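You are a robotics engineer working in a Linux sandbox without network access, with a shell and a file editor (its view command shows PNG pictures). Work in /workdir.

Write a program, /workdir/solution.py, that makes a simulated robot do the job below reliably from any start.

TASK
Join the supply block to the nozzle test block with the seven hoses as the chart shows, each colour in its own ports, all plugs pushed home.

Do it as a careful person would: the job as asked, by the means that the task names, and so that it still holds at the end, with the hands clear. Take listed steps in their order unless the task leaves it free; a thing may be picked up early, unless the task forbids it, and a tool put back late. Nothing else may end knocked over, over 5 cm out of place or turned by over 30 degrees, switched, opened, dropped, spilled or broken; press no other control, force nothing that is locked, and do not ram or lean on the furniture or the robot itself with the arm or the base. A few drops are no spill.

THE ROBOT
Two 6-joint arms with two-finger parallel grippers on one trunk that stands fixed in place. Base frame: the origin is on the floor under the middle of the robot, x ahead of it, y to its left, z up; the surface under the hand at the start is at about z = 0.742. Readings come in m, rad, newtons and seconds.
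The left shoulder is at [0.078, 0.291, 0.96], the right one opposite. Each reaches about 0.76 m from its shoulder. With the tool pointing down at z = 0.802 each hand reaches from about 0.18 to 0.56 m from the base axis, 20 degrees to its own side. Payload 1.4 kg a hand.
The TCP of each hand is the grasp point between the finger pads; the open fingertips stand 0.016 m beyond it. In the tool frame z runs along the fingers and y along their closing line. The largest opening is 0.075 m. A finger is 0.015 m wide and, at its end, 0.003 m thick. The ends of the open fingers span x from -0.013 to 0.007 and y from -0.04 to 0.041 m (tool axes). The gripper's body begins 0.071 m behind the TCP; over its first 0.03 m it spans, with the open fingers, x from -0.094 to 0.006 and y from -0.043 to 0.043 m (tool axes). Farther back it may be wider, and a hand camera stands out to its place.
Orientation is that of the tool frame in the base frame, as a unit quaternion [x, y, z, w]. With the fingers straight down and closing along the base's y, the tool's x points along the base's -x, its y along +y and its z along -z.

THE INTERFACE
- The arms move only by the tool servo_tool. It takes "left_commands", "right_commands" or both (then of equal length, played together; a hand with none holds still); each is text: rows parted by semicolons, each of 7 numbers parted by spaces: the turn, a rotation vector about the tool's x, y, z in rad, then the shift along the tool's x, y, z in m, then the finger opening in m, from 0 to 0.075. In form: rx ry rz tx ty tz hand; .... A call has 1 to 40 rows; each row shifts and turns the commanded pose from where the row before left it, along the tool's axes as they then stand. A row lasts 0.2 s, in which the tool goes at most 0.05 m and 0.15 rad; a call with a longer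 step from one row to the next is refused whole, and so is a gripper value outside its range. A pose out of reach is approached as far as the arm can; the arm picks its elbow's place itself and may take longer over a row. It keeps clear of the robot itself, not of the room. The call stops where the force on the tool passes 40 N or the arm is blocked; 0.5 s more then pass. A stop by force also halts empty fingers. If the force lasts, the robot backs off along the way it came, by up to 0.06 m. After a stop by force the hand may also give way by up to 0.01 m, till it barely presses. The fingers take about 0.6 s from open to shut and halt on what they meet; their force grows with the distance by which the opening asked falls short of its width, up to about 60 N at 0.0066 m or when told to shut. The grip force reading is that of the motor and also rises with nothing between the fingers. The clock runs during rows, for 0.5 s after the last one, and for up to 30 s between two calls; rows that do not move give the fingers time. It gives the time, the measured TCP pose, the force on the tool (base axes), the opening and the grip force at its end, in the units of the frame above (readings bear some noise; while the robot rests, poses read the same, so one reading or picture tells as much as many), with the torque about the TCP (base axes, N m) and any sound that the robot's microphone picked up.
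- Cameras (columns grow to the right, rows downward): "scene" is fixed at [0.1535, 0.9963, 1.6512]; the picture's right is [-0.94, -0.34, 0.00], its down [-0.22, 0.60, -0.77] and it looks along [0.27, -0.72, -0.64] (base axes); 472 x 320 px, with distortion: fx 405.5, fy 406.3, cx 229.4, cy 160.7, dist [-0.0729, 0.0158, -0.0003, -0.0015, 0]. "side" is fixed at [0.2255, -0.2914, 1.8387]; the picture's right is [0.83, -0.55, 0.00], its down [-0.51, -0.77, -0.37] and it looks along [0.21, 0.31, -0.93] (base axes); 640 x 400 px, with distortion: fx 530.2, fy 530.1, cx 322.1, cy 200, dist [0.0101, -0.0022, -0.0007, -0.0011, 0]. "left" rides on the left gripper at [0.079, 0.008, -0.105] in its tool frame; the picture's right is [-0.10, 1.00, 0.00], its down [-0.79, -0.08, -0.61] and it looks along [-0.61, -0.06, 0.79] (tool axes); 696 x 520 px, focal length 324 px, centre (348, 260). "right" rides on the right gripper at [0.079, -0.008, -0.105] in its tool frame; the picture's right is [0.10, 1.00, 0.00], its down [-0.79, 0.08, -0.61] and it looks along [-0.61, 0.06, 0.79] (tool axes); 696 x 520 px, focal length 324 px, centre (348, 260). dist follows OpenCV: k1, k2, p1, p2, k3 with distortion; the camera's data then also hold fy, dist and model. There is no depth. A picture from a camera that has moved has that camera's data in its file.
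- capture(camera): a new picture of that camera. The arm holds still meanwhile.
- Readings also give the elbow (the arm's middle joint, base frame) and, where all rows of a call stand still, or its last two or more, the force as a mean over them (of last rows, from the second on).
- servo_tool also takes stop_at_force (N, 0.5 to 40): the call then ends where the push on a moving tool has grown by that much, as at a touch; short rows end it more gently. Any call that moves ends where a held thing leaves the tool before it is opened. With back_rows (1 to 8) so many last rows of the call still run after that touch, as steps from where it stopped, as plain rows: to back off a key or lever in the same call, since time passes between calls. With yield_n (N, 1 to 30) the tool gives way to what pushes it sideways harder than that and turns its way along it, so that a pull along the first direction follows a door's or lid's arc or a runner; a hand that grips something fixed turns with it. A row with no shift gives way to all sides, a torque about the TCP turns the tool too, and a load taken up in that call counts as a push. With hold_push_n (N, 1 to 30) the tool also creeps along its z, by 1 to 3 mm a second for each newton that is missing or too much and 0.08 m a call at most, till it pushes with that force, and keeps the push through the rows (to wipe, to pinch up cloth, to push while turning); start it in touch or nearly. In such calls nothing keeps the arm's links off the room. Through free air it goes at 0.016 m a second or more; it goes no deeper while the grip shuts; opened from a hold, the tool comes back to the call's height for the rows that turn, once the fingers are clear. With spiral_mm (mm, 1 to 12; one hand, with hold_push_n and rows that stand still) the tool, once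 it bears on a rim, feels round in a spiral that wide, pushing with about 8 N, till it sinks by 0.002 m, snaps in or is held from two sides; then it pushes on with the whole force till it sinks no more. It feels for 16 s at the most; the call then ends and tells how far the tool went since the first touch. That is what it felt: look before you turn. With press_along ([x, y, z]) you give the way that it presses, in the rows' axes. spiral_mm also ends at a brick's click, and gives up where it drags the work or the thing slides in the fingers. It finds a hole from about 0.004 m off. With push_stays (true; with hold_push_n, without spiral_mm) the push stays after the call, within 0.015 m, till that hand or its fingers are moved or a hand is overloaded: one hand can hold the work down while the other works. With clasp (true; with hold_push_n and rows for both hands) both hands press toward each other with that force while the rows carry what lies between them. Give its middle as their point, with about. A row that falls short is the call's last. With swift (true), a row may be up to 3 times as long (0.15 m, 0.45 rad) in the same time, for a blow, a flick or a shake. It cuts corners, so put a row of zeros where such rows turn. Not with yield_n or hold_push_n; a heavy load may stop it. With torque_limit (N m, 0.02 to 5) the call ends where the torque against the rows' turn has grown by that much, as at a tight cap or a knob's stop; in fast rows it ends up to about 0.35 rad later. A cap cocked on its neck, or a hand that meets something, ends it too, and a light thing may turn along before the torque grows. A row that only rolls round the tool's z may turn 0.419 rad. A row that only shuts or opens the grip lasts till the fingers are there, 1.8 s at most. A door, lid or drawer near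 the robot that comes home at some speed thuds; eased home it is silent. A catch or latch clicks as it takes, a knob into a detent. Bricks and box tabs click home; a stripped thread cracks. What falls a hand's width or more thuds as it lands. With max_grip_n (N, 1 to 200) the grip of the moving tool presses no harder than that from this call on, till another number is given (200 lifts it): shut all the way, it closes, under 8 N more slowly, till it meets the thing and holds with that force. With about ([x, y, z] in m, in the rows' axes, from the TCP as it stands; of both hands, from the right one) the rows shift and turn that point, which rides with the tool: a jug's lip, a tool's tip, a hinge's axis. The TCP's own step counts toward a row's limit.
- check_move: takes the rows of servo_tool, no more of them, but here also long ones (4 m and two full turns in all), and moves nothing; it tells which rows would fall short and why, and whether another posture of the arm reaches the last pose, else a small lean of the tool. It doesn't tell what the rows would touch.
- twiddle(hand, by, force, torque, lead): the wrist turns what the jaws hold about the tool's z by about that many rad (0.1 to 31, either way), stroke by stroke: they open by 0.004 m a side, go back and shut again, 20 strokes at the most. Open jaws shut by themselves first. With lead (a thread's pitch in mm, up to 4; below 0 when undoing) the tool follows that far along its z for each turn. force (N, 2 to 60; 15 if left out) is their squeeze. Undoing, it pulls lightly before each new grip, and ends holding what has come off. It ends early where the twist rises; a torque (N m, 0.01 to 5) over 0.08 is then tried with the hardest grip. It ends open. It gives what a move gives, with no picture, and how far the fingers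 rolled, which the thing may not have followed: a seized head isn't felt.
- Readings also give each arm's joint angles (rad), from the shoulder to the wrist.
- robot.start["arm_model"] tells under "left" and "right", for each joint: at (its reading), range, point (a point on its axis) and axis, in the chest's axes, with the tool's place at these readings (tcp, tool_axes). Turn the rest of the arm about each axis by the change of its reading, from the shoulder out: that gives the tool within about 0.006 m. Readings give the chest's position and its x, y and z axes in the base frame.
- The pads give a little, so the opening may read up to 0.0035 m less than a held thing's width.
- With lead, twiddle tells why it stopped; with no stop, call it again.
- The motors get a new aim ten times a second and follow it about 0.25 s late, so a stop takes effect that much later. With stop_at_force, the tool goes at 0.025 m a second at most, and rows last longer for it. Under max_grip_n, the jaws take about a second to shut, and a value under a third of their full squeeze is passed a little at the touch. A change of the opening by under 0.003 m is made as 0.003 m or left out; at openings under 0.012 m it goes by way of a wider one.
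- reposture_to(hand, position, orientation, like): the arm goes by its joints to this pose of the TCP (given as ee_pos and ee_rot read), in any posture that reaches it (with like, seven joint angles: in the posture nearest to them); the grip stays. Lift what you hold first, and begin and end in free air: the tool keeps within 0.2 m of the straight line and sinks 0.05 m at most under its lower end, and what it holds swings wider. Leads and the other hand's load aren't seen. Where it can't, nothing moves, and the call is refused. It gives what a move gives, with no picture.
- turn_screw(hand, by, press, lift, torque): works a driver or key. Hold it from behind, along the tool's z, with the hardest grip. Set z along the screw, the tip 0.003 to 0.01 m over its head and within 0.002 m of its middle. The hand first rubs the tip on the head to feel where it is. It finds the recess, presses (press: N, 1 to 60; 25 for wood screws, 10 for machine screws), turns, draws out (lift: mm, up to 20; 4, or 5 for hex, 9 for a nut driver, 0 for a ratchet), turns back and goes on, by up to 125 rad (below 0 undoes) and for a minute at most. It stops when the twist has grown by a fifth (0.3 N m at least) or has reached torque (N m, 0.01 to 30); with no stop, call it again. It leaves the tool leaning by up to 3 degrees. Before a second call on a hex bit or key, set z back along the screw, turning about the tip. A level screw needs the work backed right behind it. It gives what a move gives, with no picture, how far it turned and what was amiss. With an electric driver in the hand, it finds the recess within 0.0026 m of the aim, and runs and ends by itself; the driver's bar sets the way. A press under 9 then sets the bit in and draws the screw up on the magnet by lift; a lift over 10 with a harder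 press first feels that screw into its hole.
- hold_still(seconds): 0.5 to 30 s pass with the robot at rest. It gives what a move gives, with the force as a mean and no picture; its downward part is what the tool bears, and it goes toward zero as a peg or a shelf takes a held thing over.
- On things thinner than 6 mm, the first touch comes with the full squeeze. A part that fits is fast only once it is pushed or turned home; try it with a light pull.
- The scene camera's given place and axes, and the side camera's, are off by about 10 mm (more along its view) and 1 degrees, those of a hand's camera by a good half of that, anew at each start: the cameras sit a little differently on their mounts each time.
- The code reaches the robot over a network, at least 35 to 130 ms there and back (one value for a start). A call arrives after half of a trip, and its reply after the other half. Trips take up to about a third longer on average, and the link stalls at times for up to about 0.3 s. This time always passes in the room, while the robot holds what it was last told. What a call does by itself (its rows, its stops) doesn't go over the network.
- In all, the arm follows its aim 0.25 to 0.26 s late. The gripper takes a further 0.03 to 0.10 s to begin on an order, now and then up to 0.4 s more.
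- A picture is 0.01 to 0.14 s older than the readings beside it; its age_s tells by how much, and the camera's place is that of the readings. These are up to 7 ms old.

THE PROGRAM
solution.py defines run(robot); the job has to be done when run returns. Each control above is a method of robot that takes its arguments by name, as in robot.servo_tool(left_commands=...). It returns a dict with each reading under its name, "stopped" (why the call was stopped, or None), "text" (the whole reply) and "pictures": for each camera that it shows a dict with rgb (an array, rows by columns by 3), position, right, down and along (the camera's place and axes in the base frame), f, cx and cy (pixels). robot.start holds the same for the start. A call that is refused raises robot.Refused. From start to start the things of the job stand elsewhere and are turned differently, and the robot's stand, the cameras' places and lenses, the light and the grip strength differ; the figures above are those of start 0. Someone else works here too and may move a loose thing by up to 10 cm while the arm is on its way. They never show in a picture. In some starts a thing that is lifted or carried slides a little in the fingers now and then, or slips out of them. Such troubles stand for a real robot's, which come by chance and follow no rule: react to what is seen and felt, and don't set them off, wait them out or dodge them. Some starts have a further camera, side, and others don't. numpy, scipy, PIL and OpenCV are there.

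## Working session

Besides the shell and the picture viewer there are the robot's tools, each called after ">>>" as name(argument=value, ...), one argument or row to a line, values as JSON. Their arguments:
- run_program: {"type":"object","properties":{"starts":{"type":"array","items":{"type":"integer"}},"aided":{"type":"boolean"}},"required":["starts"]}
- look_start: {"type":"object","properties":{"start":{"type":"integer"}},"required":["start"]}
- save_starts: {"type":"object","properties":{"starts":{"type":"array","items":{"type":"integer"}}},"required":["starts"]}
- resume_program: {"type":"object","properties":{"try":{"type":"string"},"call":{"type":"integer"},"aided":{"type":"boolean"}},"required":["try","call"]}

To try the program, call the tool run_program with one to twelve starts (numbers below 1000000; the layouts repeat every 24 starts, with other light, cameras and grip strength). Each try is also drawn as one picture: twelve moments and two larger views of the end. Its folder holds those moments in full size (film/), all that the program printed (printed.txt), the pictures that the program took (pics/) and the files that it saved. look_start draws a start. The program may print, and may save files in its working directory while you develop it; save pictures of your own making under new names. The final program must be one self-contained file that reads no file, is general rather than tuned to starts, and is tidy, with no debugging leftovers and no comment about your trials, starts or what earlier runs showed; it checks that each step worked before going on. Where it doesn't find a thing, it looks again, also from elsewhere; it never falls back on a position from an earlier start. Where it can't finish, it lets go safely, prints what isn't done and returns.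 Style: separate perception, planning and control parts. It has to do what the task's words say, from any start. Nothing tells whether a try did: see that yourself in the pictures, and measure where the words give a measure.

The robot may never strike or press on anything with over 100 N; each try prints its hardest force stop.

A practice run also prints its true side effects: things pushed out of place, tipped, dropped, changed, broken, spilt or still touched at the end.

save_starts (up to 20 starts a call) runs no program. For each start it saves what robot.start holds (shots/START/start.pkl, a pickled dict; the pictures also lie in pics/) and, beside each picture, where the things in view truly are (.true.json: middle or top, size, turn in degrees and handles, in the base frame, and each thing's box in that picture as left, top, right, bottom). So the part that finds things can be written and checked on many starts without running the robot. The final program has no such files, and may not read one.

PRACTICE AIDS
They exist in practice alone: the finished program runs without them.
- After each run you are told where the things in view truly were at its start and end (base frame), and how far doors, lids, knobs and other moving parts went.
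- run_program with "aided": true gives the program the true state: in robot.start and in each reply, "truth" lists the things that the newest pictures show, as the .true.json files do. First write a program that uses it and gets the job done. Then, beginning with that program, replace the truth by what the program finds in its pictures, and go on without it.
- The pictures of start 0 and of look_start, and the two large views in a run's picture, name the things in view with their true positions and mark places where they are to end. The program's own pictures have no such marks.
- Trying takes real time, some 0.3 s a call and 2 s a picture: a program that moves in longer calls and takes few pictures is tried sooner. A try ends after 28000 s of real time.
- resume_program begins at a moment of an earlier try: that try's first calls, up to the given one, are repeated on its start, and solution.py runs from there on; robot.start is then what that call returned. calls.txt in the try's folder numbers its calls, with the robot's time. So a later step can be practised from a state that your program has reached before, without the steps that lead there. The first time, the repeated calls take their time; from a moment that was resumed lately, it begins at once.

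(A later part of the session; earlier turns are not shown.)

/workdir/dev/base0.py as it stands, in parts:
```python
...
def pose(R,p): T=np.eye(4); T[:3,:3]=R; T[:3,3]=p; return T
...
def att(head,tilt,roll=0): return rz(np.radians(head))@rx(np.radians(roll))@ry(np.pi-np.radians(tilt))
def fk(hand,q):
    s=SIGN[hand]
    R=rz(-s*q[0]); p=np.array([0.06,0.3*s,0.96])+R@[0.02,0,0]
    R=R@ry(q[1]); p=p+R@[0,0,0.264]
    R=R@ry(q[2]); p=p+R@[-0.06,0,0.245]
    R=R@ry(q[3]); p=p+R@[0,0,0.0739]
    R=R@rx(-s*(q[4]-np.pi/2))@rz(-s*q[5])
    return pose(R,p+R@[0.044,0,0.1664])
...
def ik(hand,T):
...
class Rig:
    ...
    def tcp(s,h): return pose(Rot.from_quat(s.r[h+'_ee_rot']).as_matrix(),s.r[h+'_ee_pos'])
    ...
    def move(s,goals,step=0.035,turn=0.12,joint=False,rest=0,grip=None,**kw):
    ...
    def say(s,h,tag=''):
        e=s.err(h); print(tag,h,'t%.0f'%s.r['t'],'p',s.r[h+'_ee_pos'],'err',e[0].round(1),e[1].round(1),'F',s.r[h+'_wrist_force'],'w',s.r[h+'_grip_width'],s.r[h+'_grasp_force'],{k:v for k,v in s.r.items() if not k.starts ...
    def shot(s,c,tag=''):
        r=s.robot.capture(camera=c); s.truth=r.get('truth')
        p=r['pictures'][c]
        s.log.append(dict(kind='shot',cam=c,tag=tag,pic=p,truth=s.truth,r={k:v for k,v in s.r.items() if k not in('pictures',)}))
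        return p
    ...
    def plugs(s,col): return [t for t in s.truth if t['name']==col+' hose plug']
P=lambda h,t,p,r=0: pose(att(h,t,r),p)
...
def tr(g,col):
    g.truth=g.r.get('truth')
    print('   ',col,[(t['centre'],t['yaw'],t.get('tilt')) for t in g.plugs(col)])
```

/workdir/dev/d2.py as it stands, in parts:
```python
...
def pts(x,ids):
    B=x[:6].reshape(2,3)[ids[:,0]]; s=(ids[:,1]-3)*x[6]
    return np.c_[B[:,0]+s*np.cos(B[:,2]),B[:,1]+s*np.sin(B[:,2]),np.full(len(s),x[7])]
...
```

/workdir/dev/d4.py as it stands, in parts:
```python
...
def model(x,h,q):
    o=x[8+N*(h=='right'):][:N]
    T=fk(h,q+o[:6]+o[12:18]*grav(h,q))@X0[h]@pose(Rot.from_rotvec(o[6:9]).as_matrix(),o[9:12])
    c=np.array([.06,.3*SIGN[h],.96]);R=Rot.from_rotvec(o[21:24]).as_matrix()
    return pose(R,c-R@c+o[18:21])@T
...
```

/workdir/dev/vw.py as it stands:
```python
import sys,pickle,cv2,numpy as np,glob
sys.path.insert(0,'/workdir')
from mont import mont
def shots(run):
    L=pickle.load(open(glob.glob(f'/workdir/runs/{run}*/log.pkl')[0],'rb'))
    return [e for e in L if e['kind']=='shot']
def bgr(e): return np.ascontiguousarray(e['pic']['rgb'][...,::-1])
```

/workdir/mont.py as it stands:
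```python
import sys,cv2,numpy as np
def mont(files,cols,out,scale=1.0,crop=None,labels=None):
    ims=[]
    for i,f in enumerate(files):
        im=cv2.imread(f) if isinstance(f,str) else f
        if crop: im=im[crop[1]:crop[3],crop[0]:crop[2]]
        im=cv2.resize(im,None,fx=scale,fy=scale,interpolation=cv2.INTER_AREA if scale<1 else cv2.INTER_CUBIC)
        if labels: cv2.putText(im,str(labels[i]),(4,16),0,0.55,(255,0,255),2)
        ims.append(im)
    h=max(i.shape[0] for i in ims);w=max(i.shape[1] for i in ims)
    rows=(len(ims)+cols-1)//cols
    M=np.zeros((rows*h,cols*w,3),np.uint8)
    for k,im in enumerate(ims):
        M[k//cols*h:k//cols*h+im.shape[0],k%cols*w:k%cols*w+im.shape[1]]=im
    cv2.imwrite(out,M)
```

View /workdir/v/a.png

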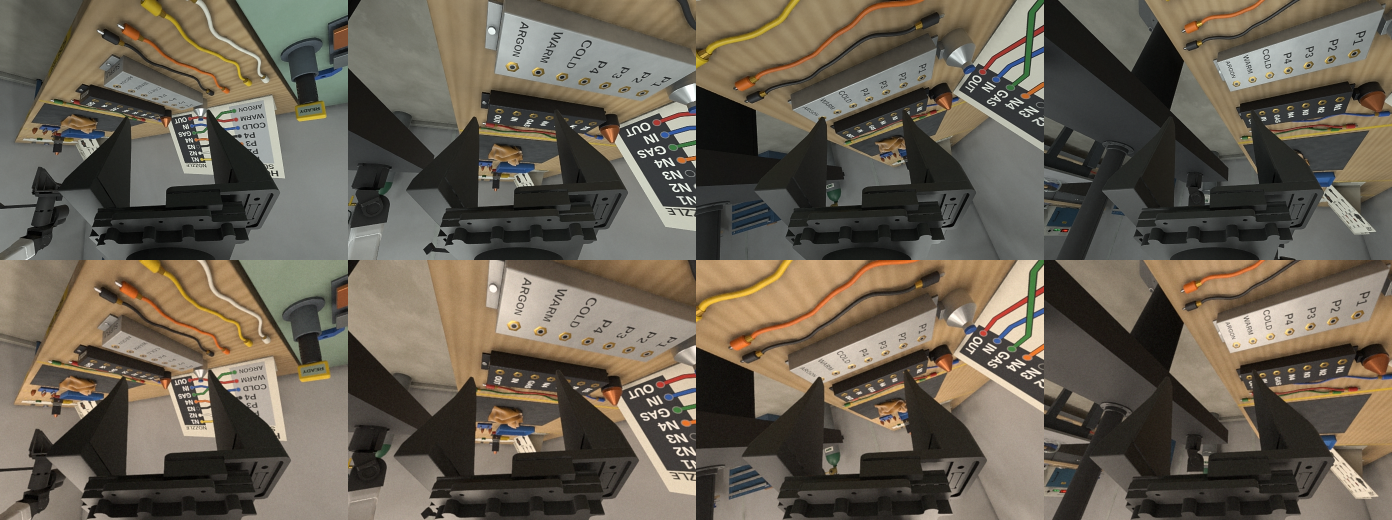

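```bash
cd /workdir/dev; cat > pv.py <<'E'
from scipy.optimize import least_squares
X0={'left':pose(Rot.from_rotvec([-0.4957,-0.5463,1.602]).as_matrix(),[.0797,.0078,-.1042]),'right':pose(Rot.from_rotvec([-0.534,-0.4835,1.4157]).as_matrix(),[.0794,-.008,-.1046])}
def proj(C,X): Y=(np.asarray(X)-C[:3,3])@C[:3,:3]; return Y[...,:2]/np.maximum(Y[...,2:],1e-3)*324.1+[347.5,259.5]
def onplane(C,uv,z):
    d=np.concatenate([(uv-[347.5,259.5])/324.1,np.ones(uv.shape[:-1]+(1,))],-1)@C[:3,:3].T
    return C[:3,3]+d*((z-C[2,3])/np.minimum(d[...,2],-1e-3))[...,None]
def yellow(rgb):
    f=rgb.astype(np.float32)+8
    return (f[...,0]+f[...,1]-2*f[...,2])/f.sum(2)
def port_peaks(Y,C,p,rad):
    c=proj(C,p); a=np.arange(8)*np.pi/4
    e=proj(C,p+.0125*np.c_[np.cos(a),np.sin(a),0*a]); hw=np.ceil(abs(e-c).max(0)).astype(int)+1
    if hw.max()>80: return []
    ci=np.round(c).astype(int)
    u,v=np.meshgrid(*[c[k]+(np.arange(3*(2*hw[k]+1))-1)/3-hw[k] for k in(0,1)])
    w=abs(onplane(C,np.stack([u,v],-1),p[2])-p); r=np.maximum(w[...,1],.866*w[...,0]+.5*w[...,1])
    t=cv2.resize(((r>.0043)&(r<.0078)).astype(np.float32),tuple(2*hw+1),interpolation=cv2.INTER_AREA); t=cv2.GaussianBlur(t,(0,0),.8)
    lo=np.maximum(ci-hw-rad,0);hi=np.minimum(ci+hw+rad+1,[696,520])
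    if (hi-lo<2*hw+3).any(): return []
    W=Y[lo[1]:hi[1],lo[0]:hi[0]];S=cv2.matchTemplate(W,t,cv2.TM_CCOEFF_NORMED);A=cv2.matchTemplate(W,t,cv2.TM_CCOEFF)/((t-t.mean())**2).sum()
    ok=(S==cv2.dilate(S,np.ones((5,5))))&(S>.7)&(A>.12);ok[[0,-1]]=0;ok[:,[0,-1]]=0
    sub=lambda a,b,c:.5*(a-c)/(a-2*b+c)
    return [(lo+hw+[j+sub(*S[i,j-1:j+2]),i+sub(*S[i-1:i+2,j])],S[i,j]) for i,j in np.argwhere(ok)]
def pnp(C,M,P,w=1.):
    f=lambda d:C@pose(Rot.from_rotvec(d[:3]).as_matrix(),d[3:])
    s=least_squares(lambda d:np.r_[(proj(f(d),M)-P).ravel()/.15,w*d[:3]/.05,w*d[3:]/.015],np.zeros(6));return f(s.x),s.fun[:-6].std()*.15
def register(rgb,C,M,rad=40):
    Y=yellow(rgb)
    cand=[(k,uv) for k,p in enumerate(M) for uv,s in port_peaks(Y,C,p,rad)]
    if not cand: return C,np.zeros(0,int),np.zeros((0,2)),9
    K=np.array([k for k,_ in cand]);U=np.array([u for _,u in cand]);D=onplane(C,U,M[0,2])-M[K];best=None
    for s in D:
        d=np.linalg.norm(D-s,axis=1);sel=[i for i in (np.where(K==k)[0][d[K==k].argmin()] for k in set(K)) if d[i]<.016]
        c=len(sel)-20*np.linalg.norm(s)-20*d[sel].sum()
        if best is None or c>best[0]: best=(c,sel)
    C1,r=pnp(C,M[K[best[1]]],U[best[1]],3)
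    cand=[(k,uv) for k,p in enumerate(M) for uv,s in port_peaks(Y,C1,p,4) if s>.8]
    if not cand: return C,np.zeros(0,int),np.zeros((0,2)),9
    K=np.array([k for k,_ in cand]);U=np.array([u for _,u in cand])
    C,r=pnp(C,M[K],U);return C,K,U,r
E
cat > d6.py <<'E'
from d4 import *
exec(open('pv.py').read())
h='left'
x0=np.load('004_start15.npy');x0[7]=.775;x0[3:6]=[0.4561,0.0575,0.0125]
I=np.array([(b,k) for b in(0,1) for k in range(7)])
out={}
for st in (15,39,63,87):
    obs=[];x=x0.copy()
    if st!=15: x[8:]=0
    for e in shots('007_start%d'%st):
        q=np.delete(e['r'][h+'_joint angles'],2);C,K,P,r=register(e['pic']['rgb'],model(x,h,q),pts(x,I));ids=I[K]
        if min((ids[:,0]==0).sum(),(ids[:,0]==1).sum())>=3 and r<.3: obs.append([q,C,ids,P,r])
    print(st,len(obs),np.median([o[4] for o in obs]));out[st]=obs
pickle.dump(out,open('poses.pkl','wb'))
E
export OMP_NUM_THREADS=1; python3 d6.py; python3 d7.py
```

```text
15 24 0.06075722788344924
39 9 0.07965063530271335
63 10 0.062236778922715154
87 13 0.07365608751331086
15  [0.79 0.97 0.65 0.83 0.87 0.36] 0
15 sag [0.65 0.78 0.64 0.84 0.49 0.37] 0
15 tilt [0.46 1.1  0.33 0.4  0.61 0.56] 0
15 gain [0.65 0.77 0.81 0.82 0.71 0.43] 0
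15 scale [0.78 0.92 0.63 0.83 0.87 0.36] 0
15 sag dir [0.6  0.65 0.72 0.85 0.5  0.37] 0
      {'off': [-0.002, -0.018, -0.012, 0.084, 0.045, -0.036], 'cam': [-0.002, -0.02, 0.028, 0.01, 0.003, -0.015], 'base': [0.009, -0.011, -0.01], 'sag': [-0.0, 0.039, 0.015, 0.104, 0.083, -0.0], 'dir': [-0.001, -0.001, -0.0, 0.0, 0.002, -0.001]}
15 sag dir gain [0.57 0.41 0.66 0.86 0.65 0.37] 0
      {'off': [-0.002, -0.001, -0.026, 0.082, 0.044, -0.036], 'cam': [-0.001, -0.021, 0.028, 0.01, 0.002, -0.014], 'base': [0.01, -0.011, -0.008], 'sag': [0.0, -0.022, 0.075, 0.081, 0.195, -0.0], 'dir': [-0.002, -0.001, -0.0, 0.0, 0.002, -0.001], 'gain': [0.006, 0.016, 0.0, -0.0, 0.008, -0.001]}
15 sag dir tilt [0.47 0.63 0.4  0.22 0.24 0.39] 0
15 sag dir gain tilt scale [0.43 0.41 0.4  0.28 0.2  0.3 ] 0
39  [0.9  0.65 0.8  0.7  1.1  0.45] 2
39 sag [0.62 0.33 0.51 0.23 0.4  0.6 ] 2
39 tilt [0.61 0.58 0.32 0.39 1.15 0.54] 2
39 gain [0.64 0.31 0.53 0.46 0.57 0.44] 2
39 scale [0.82 0.66 0.89 0.63 1.09 0.43] 2
39 sag dir [0.61 0.19 0.51 0.27 0.18 0.48] 2
      {'off': [-0.002, -0.035, 0.004, 0.081, 0.05, -0.033], 'cam': [0.012, -0.024, 0.022, 0.01, 0.004, -0.006], 'base': [0.01, -0.011, -0.01], 'sag': [0.0, 0.083, -0.049, 0.139, -0.101, -0.0], 'dir': [0.001, -0.001, 0.0, 0.0, 0.0, -0.0]}
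39 sag dir gain [0.23 0.2  0.66 0.3  0.23 0.42] 2
      {'off': [-0.001, -0.012, -0.008, 0.07, 0.049, -0.033], 'cam': [0.011, -0.025, 0.021, 0.01, 0.002, -0.005], 'base': [0.01, -0.011, -0.006], 'sag': [0.0, 0.011, 0.038, 0.201, 0.078, 0.0], 'dir': [0.0, -0.001, 0.001, -0.0, -0.001, 0.0], 'gain': [0.006, 0.016, -0.006, 0.007, 0.012, -0.002]}
39 sag dir tilt [0.11 0.35 0.29 0.38 0.34 0.29] 2
39 sag dir gain tilt scale [0.28 0.21 0.22 0.2  0.14 0.3 ] 2
63  [0.7  0.51 0.99 0.96 0.75 0.37] 1
63 sag [0.71 0.48 0.77 0.55 0.5  0.45] 1
63 tilt [0.58 1.01 0.64 0.15 0.58 0.53] 1
63 gain [0.58 0.36 0.85 0.5  0.31 0.2 ] 1
63 scale [0.91 0.54 0.76 0.96 0.75 0.37] 1
63 sag dir [0.78 0.46 0.58 0.57 0.44 0.37] 1
      {'off': [-0.002, -0.018, -0.018, 0.085, 0.044, -0.033], 'cam': [0.011, -0.014, 0.031, 0.001, 0.008, 0.001], 'base': [0.009, -0.011, -0.008], 'sag': [-0.0, 0.045, 0.037, 0.023, 0.047, 0.0], 'dir': [-0.0, 0.0, 0.001, -0.002, 0.003, 0.001]}
63 sag dir gain [0.4  0.29 0.38 0.45 0.37 0.28] 1
      {'off': [-0.002, 0.022, -0.034, 0.073, 0.046, -0.032], 'cam': [0.011, -0.017, 0.028, 0.001, 0.006, 0.002], 'base': [0.008, -0.011, -0.004], 'sag': [0.0, -0.081, 0.136, 0.053, 0.004, 0.0], 'dir': [-0.002, 0.001, 0.002, -0.002, 0.001, 0.001], 'gain': [0.008, 0.027, -0.009, -0.001, 0.004, -0.0]}
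63 sag dir tilt [0.62 0.55 0.36 0.27 0.39 0.56] 1
63 sag dir gain tilt scale [0.44 0.25 0.18 0.15 0.31 0.25] 1
87  [0.69 0.64 0.62 0.92 0.61 0.4 ] 2
87 sag [0.61 0.74 0.83 0.7  0.61 0.45] 2
87 tilt [0.44 0.95 0.72 0.29 0.55 0.23] 2
87 gain [0.88 0.31 0.64 0.43 0.57 0.36] 2
87 scale [0.77 0.51 0.54 0.95 0.63 0.41] 2
87 sag dir [0.7  0.51 0.68 0.67 0.4  0.32] 2
      {'off': [-0.001, -0.031, 0.014, 0.071, 0.044, -0.036], 'cam': [-0.006, -0.024, 0.026, 0.003, 0.002, -0.006], 'base': [0.011, -0.01, -0.008], 'sag': [-0.0, 0.059, -0.018, 0.083, 0.054, -0.0], 'dir': [0.001, -0.001, 0.0, 0.001, 0.003, -0.0]}
87 sag dir gain [0.78 0.29 0.58 0.62 0.6  0.28] 2
      {'off': [0.0, -0.001, -0.011, 0.065, 0.044, -0.035], 'cam': [-0.006, -0.025, 0.025, 0.003, 0.0, -0.003], 'base': [0.01, -0.01, -0.004], 'sag': [-0.0, -0.033, 0.093, 0.069, 0.127, 0.0], 'dir': [-0.002, -0.001, -0.0, 0.001, 0.002, 0.0], 'gain': [0.009, 0.025, 0.003, 0.004, 0.008, 0.002]}
87 sag dir tilt [0.55 0.72 0.63 0.22 0.31 0.36] 2
87 sag dir gain tilt scale [0.44 0.36 0.43 0.27 0.33 0.3 ] 2
```

```bash
cd /workdir/dev; cat > d8.py <<'E'
from d4 import *
exec(open('pv.py').read())
obs=pickle.load(open('poses.pkl','rb'))[15]
S={tuple(np.delete(e['r']['left_joint angles'],2)):e for e in shots('007_start15')}
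T={'y':[(.302,.243),(.598,.249)],'o':[(.307,.187),(.603,.188)],'b':[(.701,-.204)]}
for c,L in T.items():
  for p in L:
    p=np.r_[p,.747];rays=[]
    for q,C,*_ in obs:
        im=S[tuple(q)]['pic']['rgb'];hsv=cv2.cvtColor(im,cv2.COLOR_RGB2HSV);H=hsv[...,0]
        m=((hsv[...,1]>150)&{'y':(H>21)&(H<34),'o':(H>5)&(H<16),'b':(H>100)&(H<125)}[c]).astype(np.uint8)
        u=proj(C,p);z=((p-C[:3,3])@C[:3,2])
        if z<.05 or not(30<u[0]<666 and 30<u[1]<240): continue
        k=int(324*.009/z)|1;m=cv2.morphologyEx(m,cv2.MORPH_OPEN,cv2.getStructuringElement(cv2.MORPH_ELLIPSE,(k,k)))
        n,lab,st,cen=cv2.connectedComponentsWithStats(m)
        if n>1:
            d=np.linalg.norm(cen[1:]-u,axis=1)
            if d.min()<324*.02/z: rays.append((C,cen[1+d.argmin()]))
    s=least_squares(lambda X:np.concatenate([proj(C,X)-u for C,u in rays]),p,loss='cauchy')
    print(c,len(rays),(s.x-p)*1000,np.median(abs(s.fun)))
E
python3 d8.py
```

```text
y 2 [-5.8055 -2.2889  3.2618] 0.2816874510811189
y 8 [-2.8192  2.816   0.6374] 0.6994255601726458
o 9 [-6.1546 -1.2775  1.4568] 0.39294599759480775
o 8 [-2.3893  2.1963  0.7581] 0.27683791532257374
b 8 [2.0296 5.2385 2.8165] 0.16121484043549117
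```

```bash
cd /workdir; sed -n 14,20p runs/005_start15/calls.txt; cat > dev/x.py <<'E'

h='left'
OFF=np.array([0.0125,0.0029,-0.0016,0.0867,0.0409,-0.0372]);BASE=np.array([0.0184,-0.0053,-0.0054]);GP=np.array([0.0019,0.0013,0.0083])
def W(hd,t,p,r=0):
    R=att(hd,t,r); return fk(h,ik(h,pose(R,np.array(p)-R@GP-BASE))-OFF)
def plug(g,i=0): g.truth=g.r['truth']; return np.array(g.plugs('white')[i]['centre'])
def step(g,T,tag='',**k):
    k.setdefault('rest',1); g.move({h:T},**k); g.say(h,tag); tr(g,'white')
def shift(g,d): return pose(np.eye(3),d)@g.cmd[h]
def servo(g,p,n=2):
    for i in range(n):
        d=np.array(p)-plug(g)
        if abs(d).max()>.0007: step(g,shift(g,d),'servo')
E
cat > dev/e5.py <<'E'
def main(g):
    g.grip[h]=0
    step(g,W(0,10,(.33,.25,.84)))
    g.move({h:W(-90,45,(.40,.008,.83)),'right':P(20,25,(.33,-.10,.84))},joint=True)
    step(g,W(-90,45,(.40,.008,.782))); servo(g,(.40,.008,.782)); g.shot('right'); g.shot(h)
    step(g,g.cmd[h],'loose',max_grip_n=6,rest=3)
    step(g,shift(g,(0,.012,0)),step=.004)
    for i in range(3): step(g,shift(g,(0,.004,0)),step=.002)
    g.shot('right'); g.shot(h)
    step(g,shift(g,(0,.004,0)),step=.002)
    step(g,shift(g,(0,-.008,0)),step=.004)
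    step(g,g.cmd[h],'tight',max_grip_n=200,rest=2)
    step(g,shift(g,(0,0,.025)),step=.01); g.shot('right'); g.shot(h)
E
cat dev/base0.py dev/x.py dev/e5.py > solution.py
```

```text
14 16.4 s capture
15 17.6 s servo_tool
16 19.4 s servo_tool
17 19.4 s capture
18 21.0 s servo_tool
19 21.1 s capture
20 21.1 s capture
```

>>> resume_program(
  try="005_start15",
  call=16,
  aided=true,
)

```text
start 15: the program ran to its end; ended at 39 s after 20 calls; force stops 0; side effects: hs white a is still touched; picture: runs/008_start15/film.png
truly, at the start (base frame, m): white hose middle [0.462, 0.285, 0.744]; white hose plug middle [0.314, 0.285, 0.747], turned 90.0 degrees; white hose plug middle [0.61, 0.285, 0.747], turned 90.0 degrees; yellow hose middle [0.45, 0.246, 0.744]; yellow hose plug middle [0.302, 0.243, 0.747], turned 91.0 degrees; yellow hose plug middle [0.598, 0.249, 0.747], turned 91.0 degrees; orange hose middle [0.455, 0.187, 0.744]; orange hose plug middle [0.307, 0.187, 0.747], turned 90.0 degrees; orange hose plug middle [0.603, 0.188, 0.747], turned 90.0 degrees; black hose middle [0.439, 0.152, 0.744]; black hose plug middle [0.29, 0.156, 0.747], turned 89.0 degrees; black hose plug middle [0.587, 0.149, 0.747], turned 89.0 degrees; blue hose middle [0.554, -0.184, 0.744]; blue hose plug middle [0.407, -0.16, 0.747], turned 81.0 degrees; blue hose plug middle [0.701, -0.204, 0.747], turned 84.0 degrees; red hose middle [0.487, -0.225, 0.744]
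truly, at the end (base frame, m): white hose middle [0.471, -0.037, 0.815]; white hose plug middle [0.393, 0.024, 0.802], turned -8.0 degrees; white hose plug middle [0.597, -0.036, 0.752], turned 116.0 degrees; yellow hose middle [0.45, 0.245, 0.744]; yellow hose plug middle [0.302, 0.243, 0.747], turned 91.0 degrees; yellow hose plug middle [0.599, 0.247, 0.747], turned 92.0 degrees; orange hose middle [0.455, 0.18, 0.744]; orange hose plug middle [0.307, 0.188, 0.747], turned 90.0 degrees; orange hose plug middle [0.603, 0.162, 0.747], turned 82.0 degrees; black hose middle [0.439, 0.152, 0.744]; black hose plug middle [0.29, 0.156, 0.747], turned 89.0 degrees; black hose plug middle [0.587, 0.147, 0.747], turned 88.0 degrees; blue hose middle [0.554, -0.184, 0.744]; blue hose plug middle [0.407, -0.16, 0.747], turned 81.0 degrees; blue hose plug middle [0.701, -0.204, 0.747], turned 84.0 degrees; red hose middle [0.487, -0.225, 0.744]
```

```bash
cd /workdir/dev; cat ../runs/008*/out.txt | cut -c1-150;  python3 -c "
from vw import *
S=shots('008'); 
k=[0,2,4,1,3,5]
mont([cv2.rotate(bgr(S[i])[:360],1) for i in k],3,'../v/a.png',0.8,labels=k)
"
```

```text
 left t21 p [0.3308, 0.2467, 0.8547] err [-1.3  1.2 -0.7] [-0.1  0.2 -0.2] F [0.6, 0.7, -0.5] w 0.0129 53.0 
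    white [([0.33, 0.252, 0.839], 86.0, 75), ([0.603, 0.28, 0.751], 104.0, 64)]
 left t26 p [0.3924, 0.0096, 0.809] err [-0.7  1.5  3.4] [ 0.2 -0.   0.3] F [-0.6, -0.1, 0.9] w 0.0129 52.6 
    white [([0.401, 0.01, 0.786], -7.0, 42), ([0.602, -0.031, 0.753], 126.0, 57)]
servo left t27 p [0.3921, 0.0085, 0.8046] err [-0.   2.4  3. ] [ 0.2 -0.   0.3] F [-0.6, 0.9, 0.2] w 0.0129 53.2 
    white [([0.401, 0.01, 0.781], -7.0, 42), ([0.602, -0.031, 0.753], 127.0, 58)]
servo left t28 p [0.3901, 0.0065, 0.8043] err [-1.   2.4  1.7] [ 0.1 -0.   0.2] F [0.0, 0.7, 0.5] w 0.0129 52.9 
    white [([0.399, 0.008, 0.781], -7.0, 42), ([0.602, -0.031, 0.753], 127.0, 58)]
loose left t29 p [0.3896, 0.0065, 0.8035] err [-1.5  2.4  0.9] [ 0.1 -0.   0.2] F [1.3, -0.6, -0.3] w 0.0137 9.4 
    white [([0.399, 0.008, 0.78], -7.0, 42), ([0.602, -0.031, 0.753], 127.0, 58)]
 left t30 p [0.3882, 0.0169, 0.8002] err [-2.9  0.8 -2.4] [0.2 0.2 0.3] F [1.1, 0.1, -1.9] w 0.0137 8.7 
    white [([0.396, 0.016, 0.776], -7.0, 42), ([0.602, -0.031, 0.752], 123.0, 61)]
 left t32 p [0.389, 0.0202, 0.8005] err [-2.1  0.1 -2.1] [ 0.2 -0.   0.4] F [0.5, -0.8, -0.8] w 0.0137 8.9 
    white [([0.396, 0.02, 0.777], -7.0, 42), ([0.602, -0.032, 0.751], 122.0, 63)]
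 left t33 p [0.3888, 0.0231, 0.8014] err [-2.3 -1.  -1.2] [-0.  -0.1  0.2] F [1.2, -0.7, -1.8] w 0.0137 8.8 
    white [([0.396, 0.022, 0.778], -7.0, 42), ([0.602, -0.032, 0.751], 121.0, 64)]
 left t34 p [0.3883, 0.0238, 0.8021] err [-2.8 -4.3 -0.5] [-0.6 -0.2 -0.6] F [1.0, -2.1, -1.8] w 0.0137 9.0 
    white [([0.395, 0.022, 0.779], -8.0, 41), ([0.602, -0.032, 0.751], 121.0, 64)]
 left t35 p [0.3885, 0.0248, 0.8046] err [-2.6 -7.3  2. ] [-1.3 -0.3 -0.9] F [0.9, -3.5, -1.0] w 0.0137 9.0 
    white [([0.395, 0.023, 0.781], -9.0, 40), ([0.602, -0.033, 0.751], 120.0, 64)]
 left t36 p [0.3874, 0.0225, 0.8045] err [-3.7 -1.6  1.9] [-1.1  0.  -0.6] F [-0.8, 0.5, -0.3] w 0.0137 8.7 
    white [([0.396, 0.022, 0.781], -8.0, 41), ([0.602, -0.033, 0.751], 120.0, 64)]
tight left t38 p [0.3879, 0.0225, 0.8053] err [-3.2 -1.6  2.7] [-1.   0.2 -0.7] F [-0.3, 0.1, -1.1] w 0.0129 53.1 
    white [([0.396, 0.022, 0.782], -8.0, 41), ([0.602, -0.033, 0.751], 120.0, 64)]
 left t39 p [0.3854, 0.0244, 0.8252] err [-5.7  0.3 -2.4] [-0.2  0.8 -0.5] F [0.1, 0.2, -1.4] w 0.0129 52.8 
    white [([0.393, 0.024, 0.802], -8.0, 41), ([0.597, -0.036, 0.752], 116.0, 60)]
```

View /workdir/v/a.png

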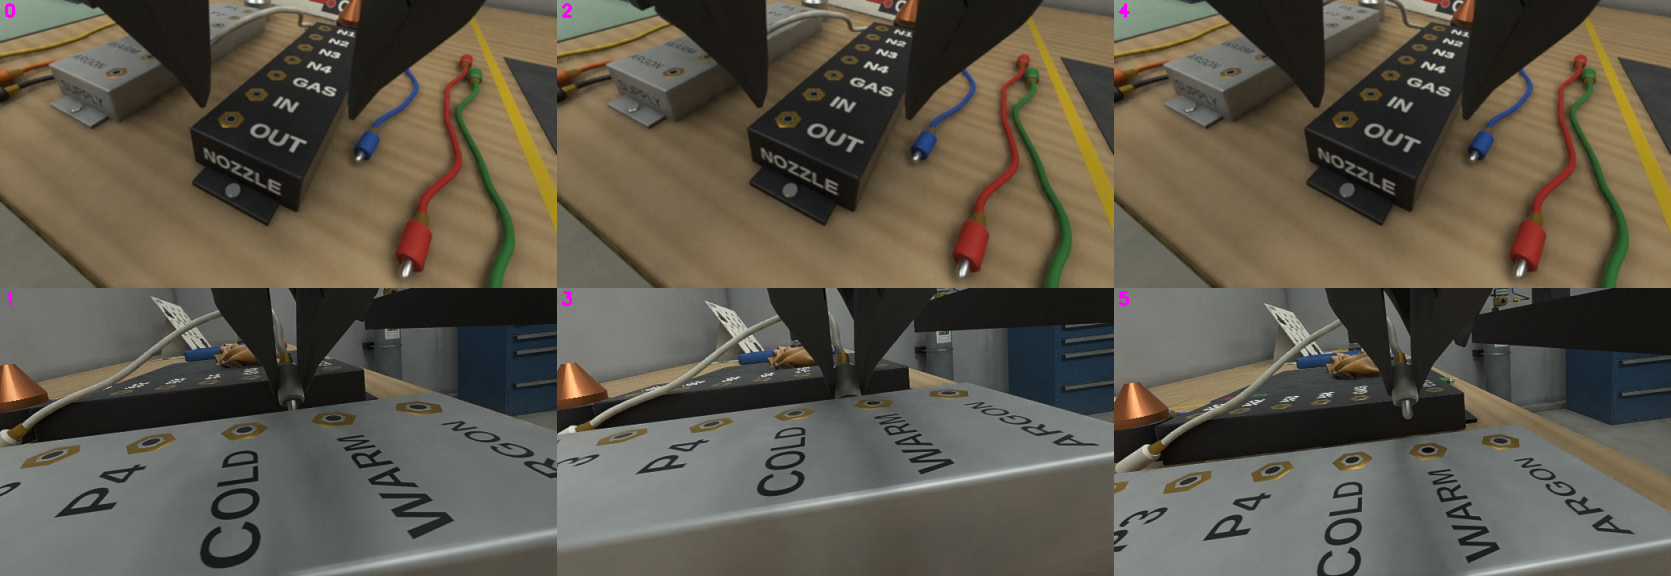

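```bash
cd /workdir; sed -n 1,12p runs/008_start15/calls.txt | tr '\n' '|'; cat > dev/e5.py <<'E'
def main(g):
    g.grip[h]=0
    step(g,g.cmd[h],'loose',max_grip_n=2,rest=3)
    for i in range(8): step(g,shift(g,(0,.005,-.001)),step=.0025)
    g.shot(h)
    step(g,shift(g,(0,-.012,0)),step=.004)
    step(g,g.cmd[h],'tight',max_grip_n=200,rest=2)
    step(g,shift(g,(0,0,.025)),step=.01); g.shot(h)
E
cat dev/base0.py dev/x.py dev/e5.py > solution.py
```

```text
1 4.4 s servo_tool|2 4.4 s capture|3 5.8 s servo_tool|4 5.9 s capture|5 7.1 s servo_tool|6 8.2 s servo_tool|7 9.4 s servo_tool|8 10.6 s servo_tool|9 11.7 s servo_tool|10 12.9 s servo_tool|11 14.0 s servo_tool|12 15.2 s servo_tool|
```

>>> resume_program(
  try="008_start15",
  call=25,
  aided=true,
)

```text
start 15: the program ran to its end; ended at 47 s after 14 calls; force stops 0; side effects: hs white a is still touched; hs white hose is still touched; picture: runs/009_start15/film.png
truly, at the start (base frame, m): white hose middle [0.462, 0.285, 0.744]; white hose plug middle [0.314, 0.285, 0.747], turned 90.0 degrees; white hose plug middle [0.61, 0.285, 0.747], turned 90.0 degrees; yellow hose middle [0.45, 0.246, 0.744]; yellow hose plug middle [0.302, 0.243, 0.747], turned 91.0 degrees; yellow hose plug middle [0.598, 0.249, 0.747], turned 91.0 degrees; orange hose middle [0.455, 0.187, 0.744]; orange hose plug middle [0.307, 0.187, 0.747], turned 90.0 degrees; orange hose plug middle [0.603, 0.188, 0.747], turned 90.0 degrees; black hose middle [0.439, 0.152, 0.744]; black hose plug middle [0.29, 0.156, 0.747], turned 89.0 degrees; black hose plug middle [0.587, 0.149, 0.747], turned 89.0 degrees; blue hose middle [0.554, -0.184, 0.744]; blue hose plug middle [0.407, -0.16, 0.747], turned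 81.0 degrees; blue hose plug middle [0.701, -0.204, 0.747], turned 84.0 degrees; red hose middle [0.487, -0.225, 0.744]
truly, at the end (base frame, m): white hose middle [0.464, -0.006, 0.832]; white hose plug middle [0.39, 0.033, 0.794], turned -24.0 degrees; white hose plug middle [0.575, -0.038, 0.756], turned 152.0 degrees; yellow hose middle [0.45, 0.245, 0.744]; yellow hose plug middle [0.302, 0.243, 0.747], turned 91.0 degrees; yellow hose plug middle [0.599, 0.247, 0.747], turned 92.0 degrees; orange hose middle [0.455, 0.18, 0.744]; orange hose plug middle [0.307, 0.188, 0.747], turned 90.0 degrees; orange hose plug middle [0.603, 0.162, 0.747], turned 82.0 degrees; black hose middle [0.439, 0.152, 0.744]; black hose plug middle [0.29, 0.156, 0.747], turned 89.0 degrees; black hose plug middle [0.587, 0.147, 0.747], turned 88.0 degrees; blue hose middle [0.554, -0.184, 0.744]; blue hose plug middle [0.407, -0.16, 0.747], turned 81.0 degrees; blue hose plug middle [0.701, -0.204, 0.747], turned 84.0 degrees; red hose middle [0.487, -0.225, 0.744]
```

```bash
cd /workdir/dev; cat ../runs/009*/out.txt | cut -c1-150
```

```text
loose left t32 p [0.3874, 0.0173, 0.7998] err [-1.   0.7 -0.3] [ 0.1  0.1 -0.2] F [-0.2, -0.2, -0.5] w 0.0137 6.1 
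    white [([0.395, 0.017, 0.776], -7.0, 42), ([0.602, -0.031, 0.752], 123.0, 62)]
 left t33 p [0.3896, 0.0205, 0.8008] err [ 1.2 -1.1  1.7] [-0.1 -0.2 -0.3] F [0.0, -1.5, 0.2] w 0.0137 5.8 
    white [([0.397, 0.02, 0.777], -8.0, 42), ([0.602, -0.031, 0.751], 122.0, 63)]
 left t35 p [0.3884, 0.0233, 0.8001] err [ 0.  -3.3  2. ] [-0.4 -0.1 -0.7] F [1.6, -1.8, -1.8] w 0.0137 6.2 
    white [([0.395, 0.022, 0.777], -8.0, 42), ([0.602, -0.032, 0.751], 122.0, 64)]
 left t36 p [0.3878, 0.0244, 0.8012] err [-0.6 -7.2  4.1] [-1.1 -0.3 -1.1] F [2.1, -1.6, -0.6] w 0.0137 5.4 
    white [([0.395, 0.022, 0.778], -9.0, 40), ([0.602, -0.032, 0.751], 121.0, 64)]
 left t38 p [0.3881, 0.0265, 0.8024] err [ -0.3 -10.1   6.3] [-1.8 -0.5 -1.3] F [1.3, -3.3, -0.8] w 0.0137 5.9 
    white [([0.395, 0.024, 0.779], -10.0, 36), ([0.6, -0.034, 0.751], 121.0, 63)]
 left t39 p [0.388, 0.0314, 0.8026] err [ -0.4 -10.2   7.5] [-1.9 -0.4 -1.5] F [0.0, -2.8, -0.2] w 0.0133 2.7 
    white [([0.395, 0.027, 0.779], -22.0, 24), ([0.596, -0.039, 0.753], 131.0, 58)]
 left t40 p [0.3876, 0.0334, 0.8031] err [ -0.8 -13.2   9. ] [-2.4 -0.6 -1.9] F [-1.3, -2.3, -0.5] w 0.0133 2.1 
    white [([0.394, 0.027, 0.779], -24.0, 20), ([0.592, -0.04, 0.753], 138.0, 55)]
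 left t42 p [0.3875, 0.0387, 0.8029] err [ -0.9 -12.9   9.8] [-2.8 -0.4 -1.9] F [1.1, -1.6, -0.8] w 0.0133 1.9 
    white [([0.394, 0.029, 0.779], -25.0, 7), ([0.586, -0.039, 0.755], 154.0, 50)]
 left t43 p [0.3883, 0.0399, 0.8031] err [ -0.1 -16.7  11. ] [-2.9 -0.8 -2.2] F [1.1, -4.6, -0.9] w 0.0133 2.5 
    white [([0.394, 0.03, 0.779], -26.0, 4), ([0.586, -0.038, 0.755], 156.0, 50)]
 left t45 p [0.3868, 0.0372, 0.8027] err [-1.6 -7.4 10.6] [-2.6  0.  -1.3] F [-0.4, 0.4, 1.8] w 0.0133 3.0 
    white [([0.395, 0.03, 0.779], -24.0, 4), ([0.586, -0.038, 0.755], 156.0, 49)]
tight left t46 p [0.387, 0.0375, 0.8027] err [-1.4 -7.1 10.6] [-2.6  0.  -1.2] F [-0.4, 0.2, 1.1] w 0.0122 52.2 
    white [([0.395, 0.03, 0.779], -24.0, 4), ([0.586, -0.038, 0.755], 156.0, 50)]
 left t47 p [0.384, 0.0409, 0.8185] err [-4.4 -3.7  1.4] [-1.2  0.7 -0.9] F [0.2, -0.2, -0.9] w 0.0122 53.4 
    white [([0.39, 0.033, 0.794], -24.0, 5), ([0.575, -0.038, 0.756], 152.0, 45)]
```

```bash
cd /workdir; tail -2 runs/009_start15/calls.txt; cat > dev/e5.py <<'E'
def main(g):
    g.grip[h]=0
    GP[:]=[-.003,.0013,.0133]
    step(g,W(-45,47,(.4224,.057,.815)),rest=2)
    step(g,W(-45,47,(.4224,.057,.802)),rest=2)
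    servo(g,(.4224,.057,.800),4); g.shot(h)
    for i in range(14):
        step(g,shift(g,(0,0,-.003 if i<8 else -.008)),step=.008,rest=0)
    g.shot(h); print(g.r['text'])
E
cat dev/base0.py dev/x.py dev/e5.py > solution.py
```

```text
38 47.2 s servo_tool
39 47.3 s capture
```

>>> resume_program(
  try="009_start15",
  call=39,
  aided=true,
)

```text
start 15: the program ran to its end; ended at 66 s after 22 calls; force stops 0; side effects: hs white a is still touched; picture: runs/010_start15/film.png
truly, at the start (base frame, m): white hose middle [0.462, 0.285, 0.744]; white hose plug middle [0.314, 0.285, 0.747], turned 90.0 degrees; white hose plug middle [0.61, 0.285, 0.747], turned 90.0 degrees; yellow hose middle [0.45, 0.246, 0.744]; yellow hose plug middle [0.302, 0.243, 0.747], turned 91.0 degrees; yellow hose plug middle [0.598, 0.249, 0.747], turned 91.0 degrees; orange hose middle [0.455, 0.187, 0.744]; orange hose plug middle [0.307, 0.187, 0.747], turned 90.0 degrees; orange hose plug middle [0.603, 0.188, 0.747], turned 90.0 degrees; black hose middle [0.439, 0.152, 0.744]; black hose plug middle [0.29, 0.156, 0.747], turned 89.0 degrees; black hose plug middle [0.587, 0.149, 0.747], turned 89.0 degrees; blue hose middle [0.554, -0.184, 0.744]; blue hose plug middle [0.407, -0.16, 0.747], turned 81.0 degrees; blue hose plug middle [0.701, -0.204, 0.747], turned 84.0 degrees; red hose middle [0.487, -0.225, 0.744]
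truly, at the end (base frame, m): white hose middle [0.555, -0.024, 0.798]; white hose plug middle [0.448, 0.036, 0.786], turned 34.0 degrees; white hose plug middle [0.688, -0.019, 0.751], turned 105.0 degrees; yellow hose middle [0.45, 0.245, 0.744]; yellow hose plug middle [0.302, 0.243, 0.747], turned 91.0 degrees; yellow hose plug middle [0.599, 0.247, 0.747], turned 92.0 degrees; orange hose middle [0.455, 0.18, 0.744]; orange hose plug middle [0.307, 0.188, 0.747], turned 90.0 degrees; orange hose plug middle [0.603, 0.162, 0.747], turned 82.0 degrees; black hose middle [0.439, 0.152, 0.744]; black hose plug middle [0.29, 0.156, 0.747], turned 89.0 degrees; black hose plug middle [0.587, 0.147, 0.747], turned 88.0 degrees; blue hose middle [0.554, -0.184, 0.744]; blue hose plug middle [0.407, -0.16, 0.747], turned 81.0 degrees; blue hose plug middle [0.701, -0.204, 0.747], turned 84.0 degrees; red hose middle [0.487, -0.225, 0.744]
```

```bash
cd /workdir/dev; cat ../runs/010*/out.txt | sed 's/), (.*//' | grep -v '^right\|^chest\|^left_' | cut -c1-170
```

```text
 left t50 p [0.4082, 0.0618, 0.8399] err [ 1.9  2.7 -1.8] [ 1.2 -0.2  0.5] F [1.2, 0.1, -0.9] w 0.0122 53.1 
    white [([0.425, 0.062, 0.812], 22.0, 5
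 left t51 p [0.4102, 0.0604, 0.8334] err [3.9 1.4 4.7] [ 0.7 -1.   0.5] F [0.3, 0.8, 0.6] w 0.0122 53.1 
    white [([0.428, 0.06, 0.806], 22.0, 5
servo left t52 p [0.4036, 0.058, 0.8267] err [2.9 2.  4. ] [ 0.8 -0.7  0.4] F [-0.6, 0.0, -0.1] w 0.0122 52.9 
    white [([0.421, 0.058, 0.8], 22.0, 5
servo left t53 p [0.4032, 0.0585, 0.825] err [1.1 3.5 2.3] [ 0.8 -0.6  0.5] F [-0.5, 1.6, 0.1] w 0.0122 53.7 
    white [([0.421, 0.058, 0.798], 22.0, 5
servo left t54 p [0.406, 0.0568, 0.8273] err [2.5 2.8 2.6] [ 0.7 -1.   0.5] F [-0.9, 1.1, 0.1] w 0.0122 53.0 
    white [([0.424, 0.057, 0.8], 22.0, 5
servo left t55 p [0.4058, 0.0565, 0.8274] err [3.9 2.5 2.7] [ 0.7 -1.   0.5] F [1.3, 0.9, -0.2] w 0.0122 52.8 
    white [([0.423, 0.056, 0.8], 22.0, 5
 left t56 p [0.4057, 0.056, 0.8251] err [3.8 2.  3.4] [ 0.7 -0.8  0.5] F [0.0, 0.6, 0.5] w 0.0122 52.6 
    white [([0.423, 0.056, 0.798], 22.0, 5
 left t56 p [0.4064, 0.0557, 0.8235] err [4.5 1.7 4.8] [ 0.6 -1.1  0.5] F [0.4, 0.9, 1.3] w 0.0122 53.5 
    white [([0.424, 0.056, 0.796], 22.0, 5
 left t57 p [0.4067, 0.0555, 0.8225] err [4.8 1.5 6.8] [ 0.5 -1.1  0.4] F [-2.5, 2.1, 4.7] w 0.0122 53.0 
    white [([0.424, 0.055, 0.796], 22.0, 5
 left t58 p [0.4065, 0.0555, 0.8221] err [4.6 1.5 9.4] [ 0.4 -1.3  0.5] F [-3.2, 2.7, 5.3] w 0.0122 53.3 
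    white [([0.424, 0.055, 0.796], 22.0, 5
 left t58 p [0.4068, 0.056, 0.8214] err [ 4.9  2.  11.7] [ 0.3 -1.5  0.6] F [-7.2, 4.0, 9.2] w 0.0122 52.9 
    white [([0.424, 0.055, 0.796], 22.0, 4
 left t59 p [0.4066, 0.0557, 0.821] err [ 4.7  1.7 14.3] [ 0.3 -1.5  0.6] F [-7.3, 4.4, 11.9] w 0.0122 53.3 
    white [([0.424, 0.055, 0.795], 22.0, 4
 left t60 p [0.4067, 0.0548, 0.8206] err [ 4.8  0.8 16.9] [-0.1 -1.8  0.6] F [-7.2, 5.4, 12.9] w 0.0122 53.1 
    white [([0.425, 0.055, 0.795], 22.0, 6
 left t61 p [0.4088, 0.055, 0.8199] err [ 6.9  1.  19.2] [-0.5 -2.1  0.8] F [-8.7, 5.3, 15.5] w 0.0122 52.7 
    white [([0.426, 0.054, 0.795], 22.0, 9
 left t62 p [0.412, 0.0506, 0.818] err [10.1 -3.4 25.3] [-1.4 -3.3  0.4] F [-8.1, 5.1, 15.0] w 0.0122 52.7 
    white [([0.429, 0.051, 0.794], 24.0, 21
 left t62 p [0.4164, 0.0467, 0.8147] err [14.5 -7.3 30. ] [-2.6 -4.6  0.1] F [-7.6, 4.2, 10.8] w 0.0122 53.2 
    white [([0.432, 0.047, 0.792], 26.0, 37
 left t63 p [0.4194, 0.0445, 0.811] err [17.5 -9.5 34.3] [-3.3 -5.6  0.1] F [-6.7, 4.3, 13.8] w 0.0122 52.4 
    white [([0.435, 0.045, 0.79], 29.0, 49
 left t64 p [0.421, 0.0425, 0.8081] err [ 19.1 -11.5  39.4] [-3.8 -6.1 -0. ] F [-8.6, 6.0, 15.9] w 0.0122 53.8 
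    white [([0.436, 0.044, 0.788], 31.0, 57
 left t65 p [0.4223, 0.0418, 0.8054] err [ 20.4 -12.2  44.7] [-3.9 -6.5 -0. ] F [-13.6, 9.3, 23.2] w 0.0122 53.0 
    white [([0.437, 0.043, 0.786], 33.0, 62
 left t65 p [0.4311, 0.0352, 0.8049] err [ 29.2 -18.8  52.2] [-5.5 -8.7 -0.2] F [-4.9, 4.0, 14.0] w 0.0126 53.3 
    white [([0.447, 0.036, 0.786], 34.0, 64
t: 65.4
left joints allow a turn about the tool's z of: [1.92, -2.269]
```

```bash
cd /workdir; cat > dev/e5.py <<'E'
def main(g):
    g.grip[h]=0
    d=g.tcp(h)[:3,:3].T@att(-45,-4)[:,2]
    print(d)
    step(g,g.cmd[h],rest=2,hold_push_n=20,spiral_mm=5,press_along=d.tolist())
    g.shot(h); print(g.r['text'])
E
cat dev/base0.py dev/x.py dev/e5.py > solution.py; cd dev; cat > d9.py <<'E'
from vw import *
from base0 import *
def jac(h,q):
    T=fk(h,q);J=[]
    for i in range(6):
        U=fk(h,q+1e-6*np.eye(6)[i]);J.append(np.r_[(U-T)[:3,3],Rot.from_matrix(U[:3,:3]@T[:3,:3].T).as_rotvec()]/1e-6)
    return np.array(J).T
if __name__=='__main__':
  for run in ('010','009'):
    L=[e for e in pickle.load(open(glob.glob(f'../runs/{run}*/log.pkl')[0],'rb')) if e['kind']=='move']
    for e in L[::2]:
        r=e['r'];q=np.delete(r['left_joint angles'],2);print((q-ik('left',e['cmd']['left'])).round(3),(jac('left',q).T@np.r_[r['left_wrist_force'],r['left_wrist_torque']]).round(2))
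E
python3 d9.py
```

```text
[ 0.001  0.004 -0.006  0.014  0.019 -0.009] [-0.27  0.24 -0.08 -0.05  0.13 -0.09]
[ 0.    -0.013 -0.004  0.016  0.019 -0.01 ] [ 0.16  0.13  0.25  0.13 -0.09  0.02]
[-0.    -0.009  0.001  0.003  0.019 -0.01 ] [-0.19  0.15  0.49  0.24  0.06  0.03]
[-0.001 -0.009 -0.007  0.012  0.019 -0.01 ] [-0.16 -0.1   0.02  0.04  0.03 -0.04]
[-0.001 -0.018 -0.01   0.019  0.019 -0.01 ] [-0.1  -1.38 -0.14 -0.1  -0.03 -0.03]
[-0.003 -0.035 -0.005  0.026  0.017 -0.01 ] [ 0.3  -2.28  0.61  0.28 -0.28  0.15]
[ 0.001 -0.051 -0.001  0.029  0.019 -0.005] [-0.17 -3.6  -0.16 -0.16 -0.13  0.09]
[-0.001 -0.062 -0.004  0.002  0.012 -0.003] [ 0.11 -4.42 -0.54 -0.51 -0.27  0.15]
[-0.003 -0.061 -0.004 -0.049  0.001 -0.001] [ 0.07 -4.22 -0.69 -0.76 -0.25  0.14]
[-0.001 -0.089 -0.002 -0.042 -0.    -0.001] [ 0.03 -6.59  0.19 -0.88 -0.42  0.17]
[-0.    -0.    -0.     0.007 -0.001 -0.005] [0.09 0.23 0.18 0.07 0.01 0.04]
[ 0.005 -0.001 -0.008  0.005 -0.004 -0.003] [ 0.14  0.37 -0.39 -0.29  0.11 -0.05]
[ 0.012 -0.002 -0.01  -0.013 -0.029  0.004] [ 0.7  -0.07 -0.79 -0.44 -0.15 -0.01]
[ 0.016 -0.004 -0.014 -0.01  -0.038  0.002] [ 1.09  0.18  0.14  0.03 -0.35  0.04]
[ 0.023 -0.005 -0.018 -0.016 -0.043  0.007] [ 1.15 -0.13 -0.93 -0.53 -0.28 -0.01]
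[ 0.    -0.017 -0.004 -0.    -0.045  0.001] [ 0.06 -0.39 -0.14 -0.04 -0.17  0.01]
```

>>> resume_program(
  try="010_start15",
  call=46,
  aided=true,
)

```text
start 15: the program ran to its end; ended at 72 s after 2 calls; force stops 0; side effects: hs white a is still touched; picture: runs/011_start15/film.png
truly, at the start (base frame, m): white hose middle [0.462, 0.285, 0.744]; white hose plug middle [0.314, 0.285, 0.747], turned 90.0 degrees; white hose plug middle [0.61, 0.285, 0.747], turned 90.0 degrees; yellow hose middle [0.45, 0.246, 0.744]; yellow hose plug middle [0.302, 0.243, 0.747], turned 91.0 degrees; yellow hose plug middle [0.598, 0.249, 0.747], turned 91.0 degrees; orange hose middle [0.455, 0.187, 0.744]; orange hose plug middle [0.307, 0.187, 0.747], turned 90.0 degrees; orange hose plug middle [0.603, 0.188, 0.747], turned 90.0 degrees; black hose middle [0.439, 0.152, 0.744]; black hose plug middle [0.29, 0.156, 0.747], turned 89.0 degrees; black hose plug middle [0.587, 0.149, 0.747], turned 89.0 degrees; blue hose middle [0.554, -0.184, 0.744]; blue hose plug middle [0.407, -0.16, 0.747], turned 81.0 degrees; blue hose plug middle [0.701, -0.204, 0.747], turned 84.0 degrees; red hose middle [0.487, -0.225, 0.744]
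truly, at the end (base frame, m): white hose middle [0.502, 0.02, 0.83]; white hose plug middle [0.423, 0.055, 0.793], turned 22.0 degrees; white hose plug middle [0.613, -0.019, 0.756], turned 115.0 degrees; yellow hose middle [0.45, 0.245, 0.744]; yellow hose plug middle [0.302, 0.243, 0.747], turned 91.0 degrees; yellow hose plug middle [0.599, 0.247, 0.747], turned 92.0 degrees; orange hose middle [0.455, 0.18, 0.744]; orange hose plug middle [0.307, 0.188, 0.747], turned 90.0 degrees; orange hose plug middle [0.603, 0.162, 0.747], turned 82.0 degrees; black hose middle [0.439, 0.152, 0.744]; black hose plug middle [0.29, 0.156, 0.747], turned 89.0 degrees; black hose plug middle [0.587, 0.147, 0.747], turned 88.0 degrees; blue hose middle [0.554, -0.184, 0.744]; blue hose plug middle [0.407, -0.16, 0.747], turned 81.0 degrees; blue hose plug middle [0.701, -0.204, 0.747], turned 84.0 degrees; red hose middle [0.487, -0.225, 0.744]
```

```bash
cd /workdir/dev; cat ../runs/011*/out.txt | sed 's/), (.*//' | grep -v '^right\|^chest\|^left_' | cut -c1-570
```

```text
[0.8333 0.0144 0.5526]
STOPPED stopped in row 3 (left hand): it sank and bears again, or is held from two sides; the commanded pose is now the measured one
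 left t72 p [0.4022, 0.0566, 0.8193] err [0. 0. 0.] [0. 0. 0.] F [-1.1, 2.1, 2.0] w 0.0122 53.1 {'the left tool went since the first touch': [-0.0011, -0.0009, -0.0061], 'stopped in row 3 (left hand)': 'it sank and bears again, or is held from two sides; the commanded pose is now the measured one'}
    white [([0.423, 0.055, 0.793], 22.0, 7
t: 72.2
left joints allow a turn about the tool's z of: [1.92, -2.094]
the left tool went since the first touch: [-0.0011, -0.0009, -0.0061]
stopped in row 3 (left hand): it sank and bears again, or is held from two sides; the commanded pose is now the measured one
```

```bash
cd /workdir/dev; cat >> vw.py <<'E'
def crop(e,x,y,w=60,h=45,s=4): return cv2.rotate(cv2.resize(bgr(e)[max(0,y-h):max(0,y-h)+2*h,x-w:x+w],None,fx=s,fy=s,interpolation=cv2.INTER_CUBIC),1)
E
python3 -c "
from vw import *
mont([crop(e,332,240,60,70) for e in [shots('009')[1],shots('010')[0],shots('011')[0]]],3,'../v/a.png')"
```

```text
(no output)
```

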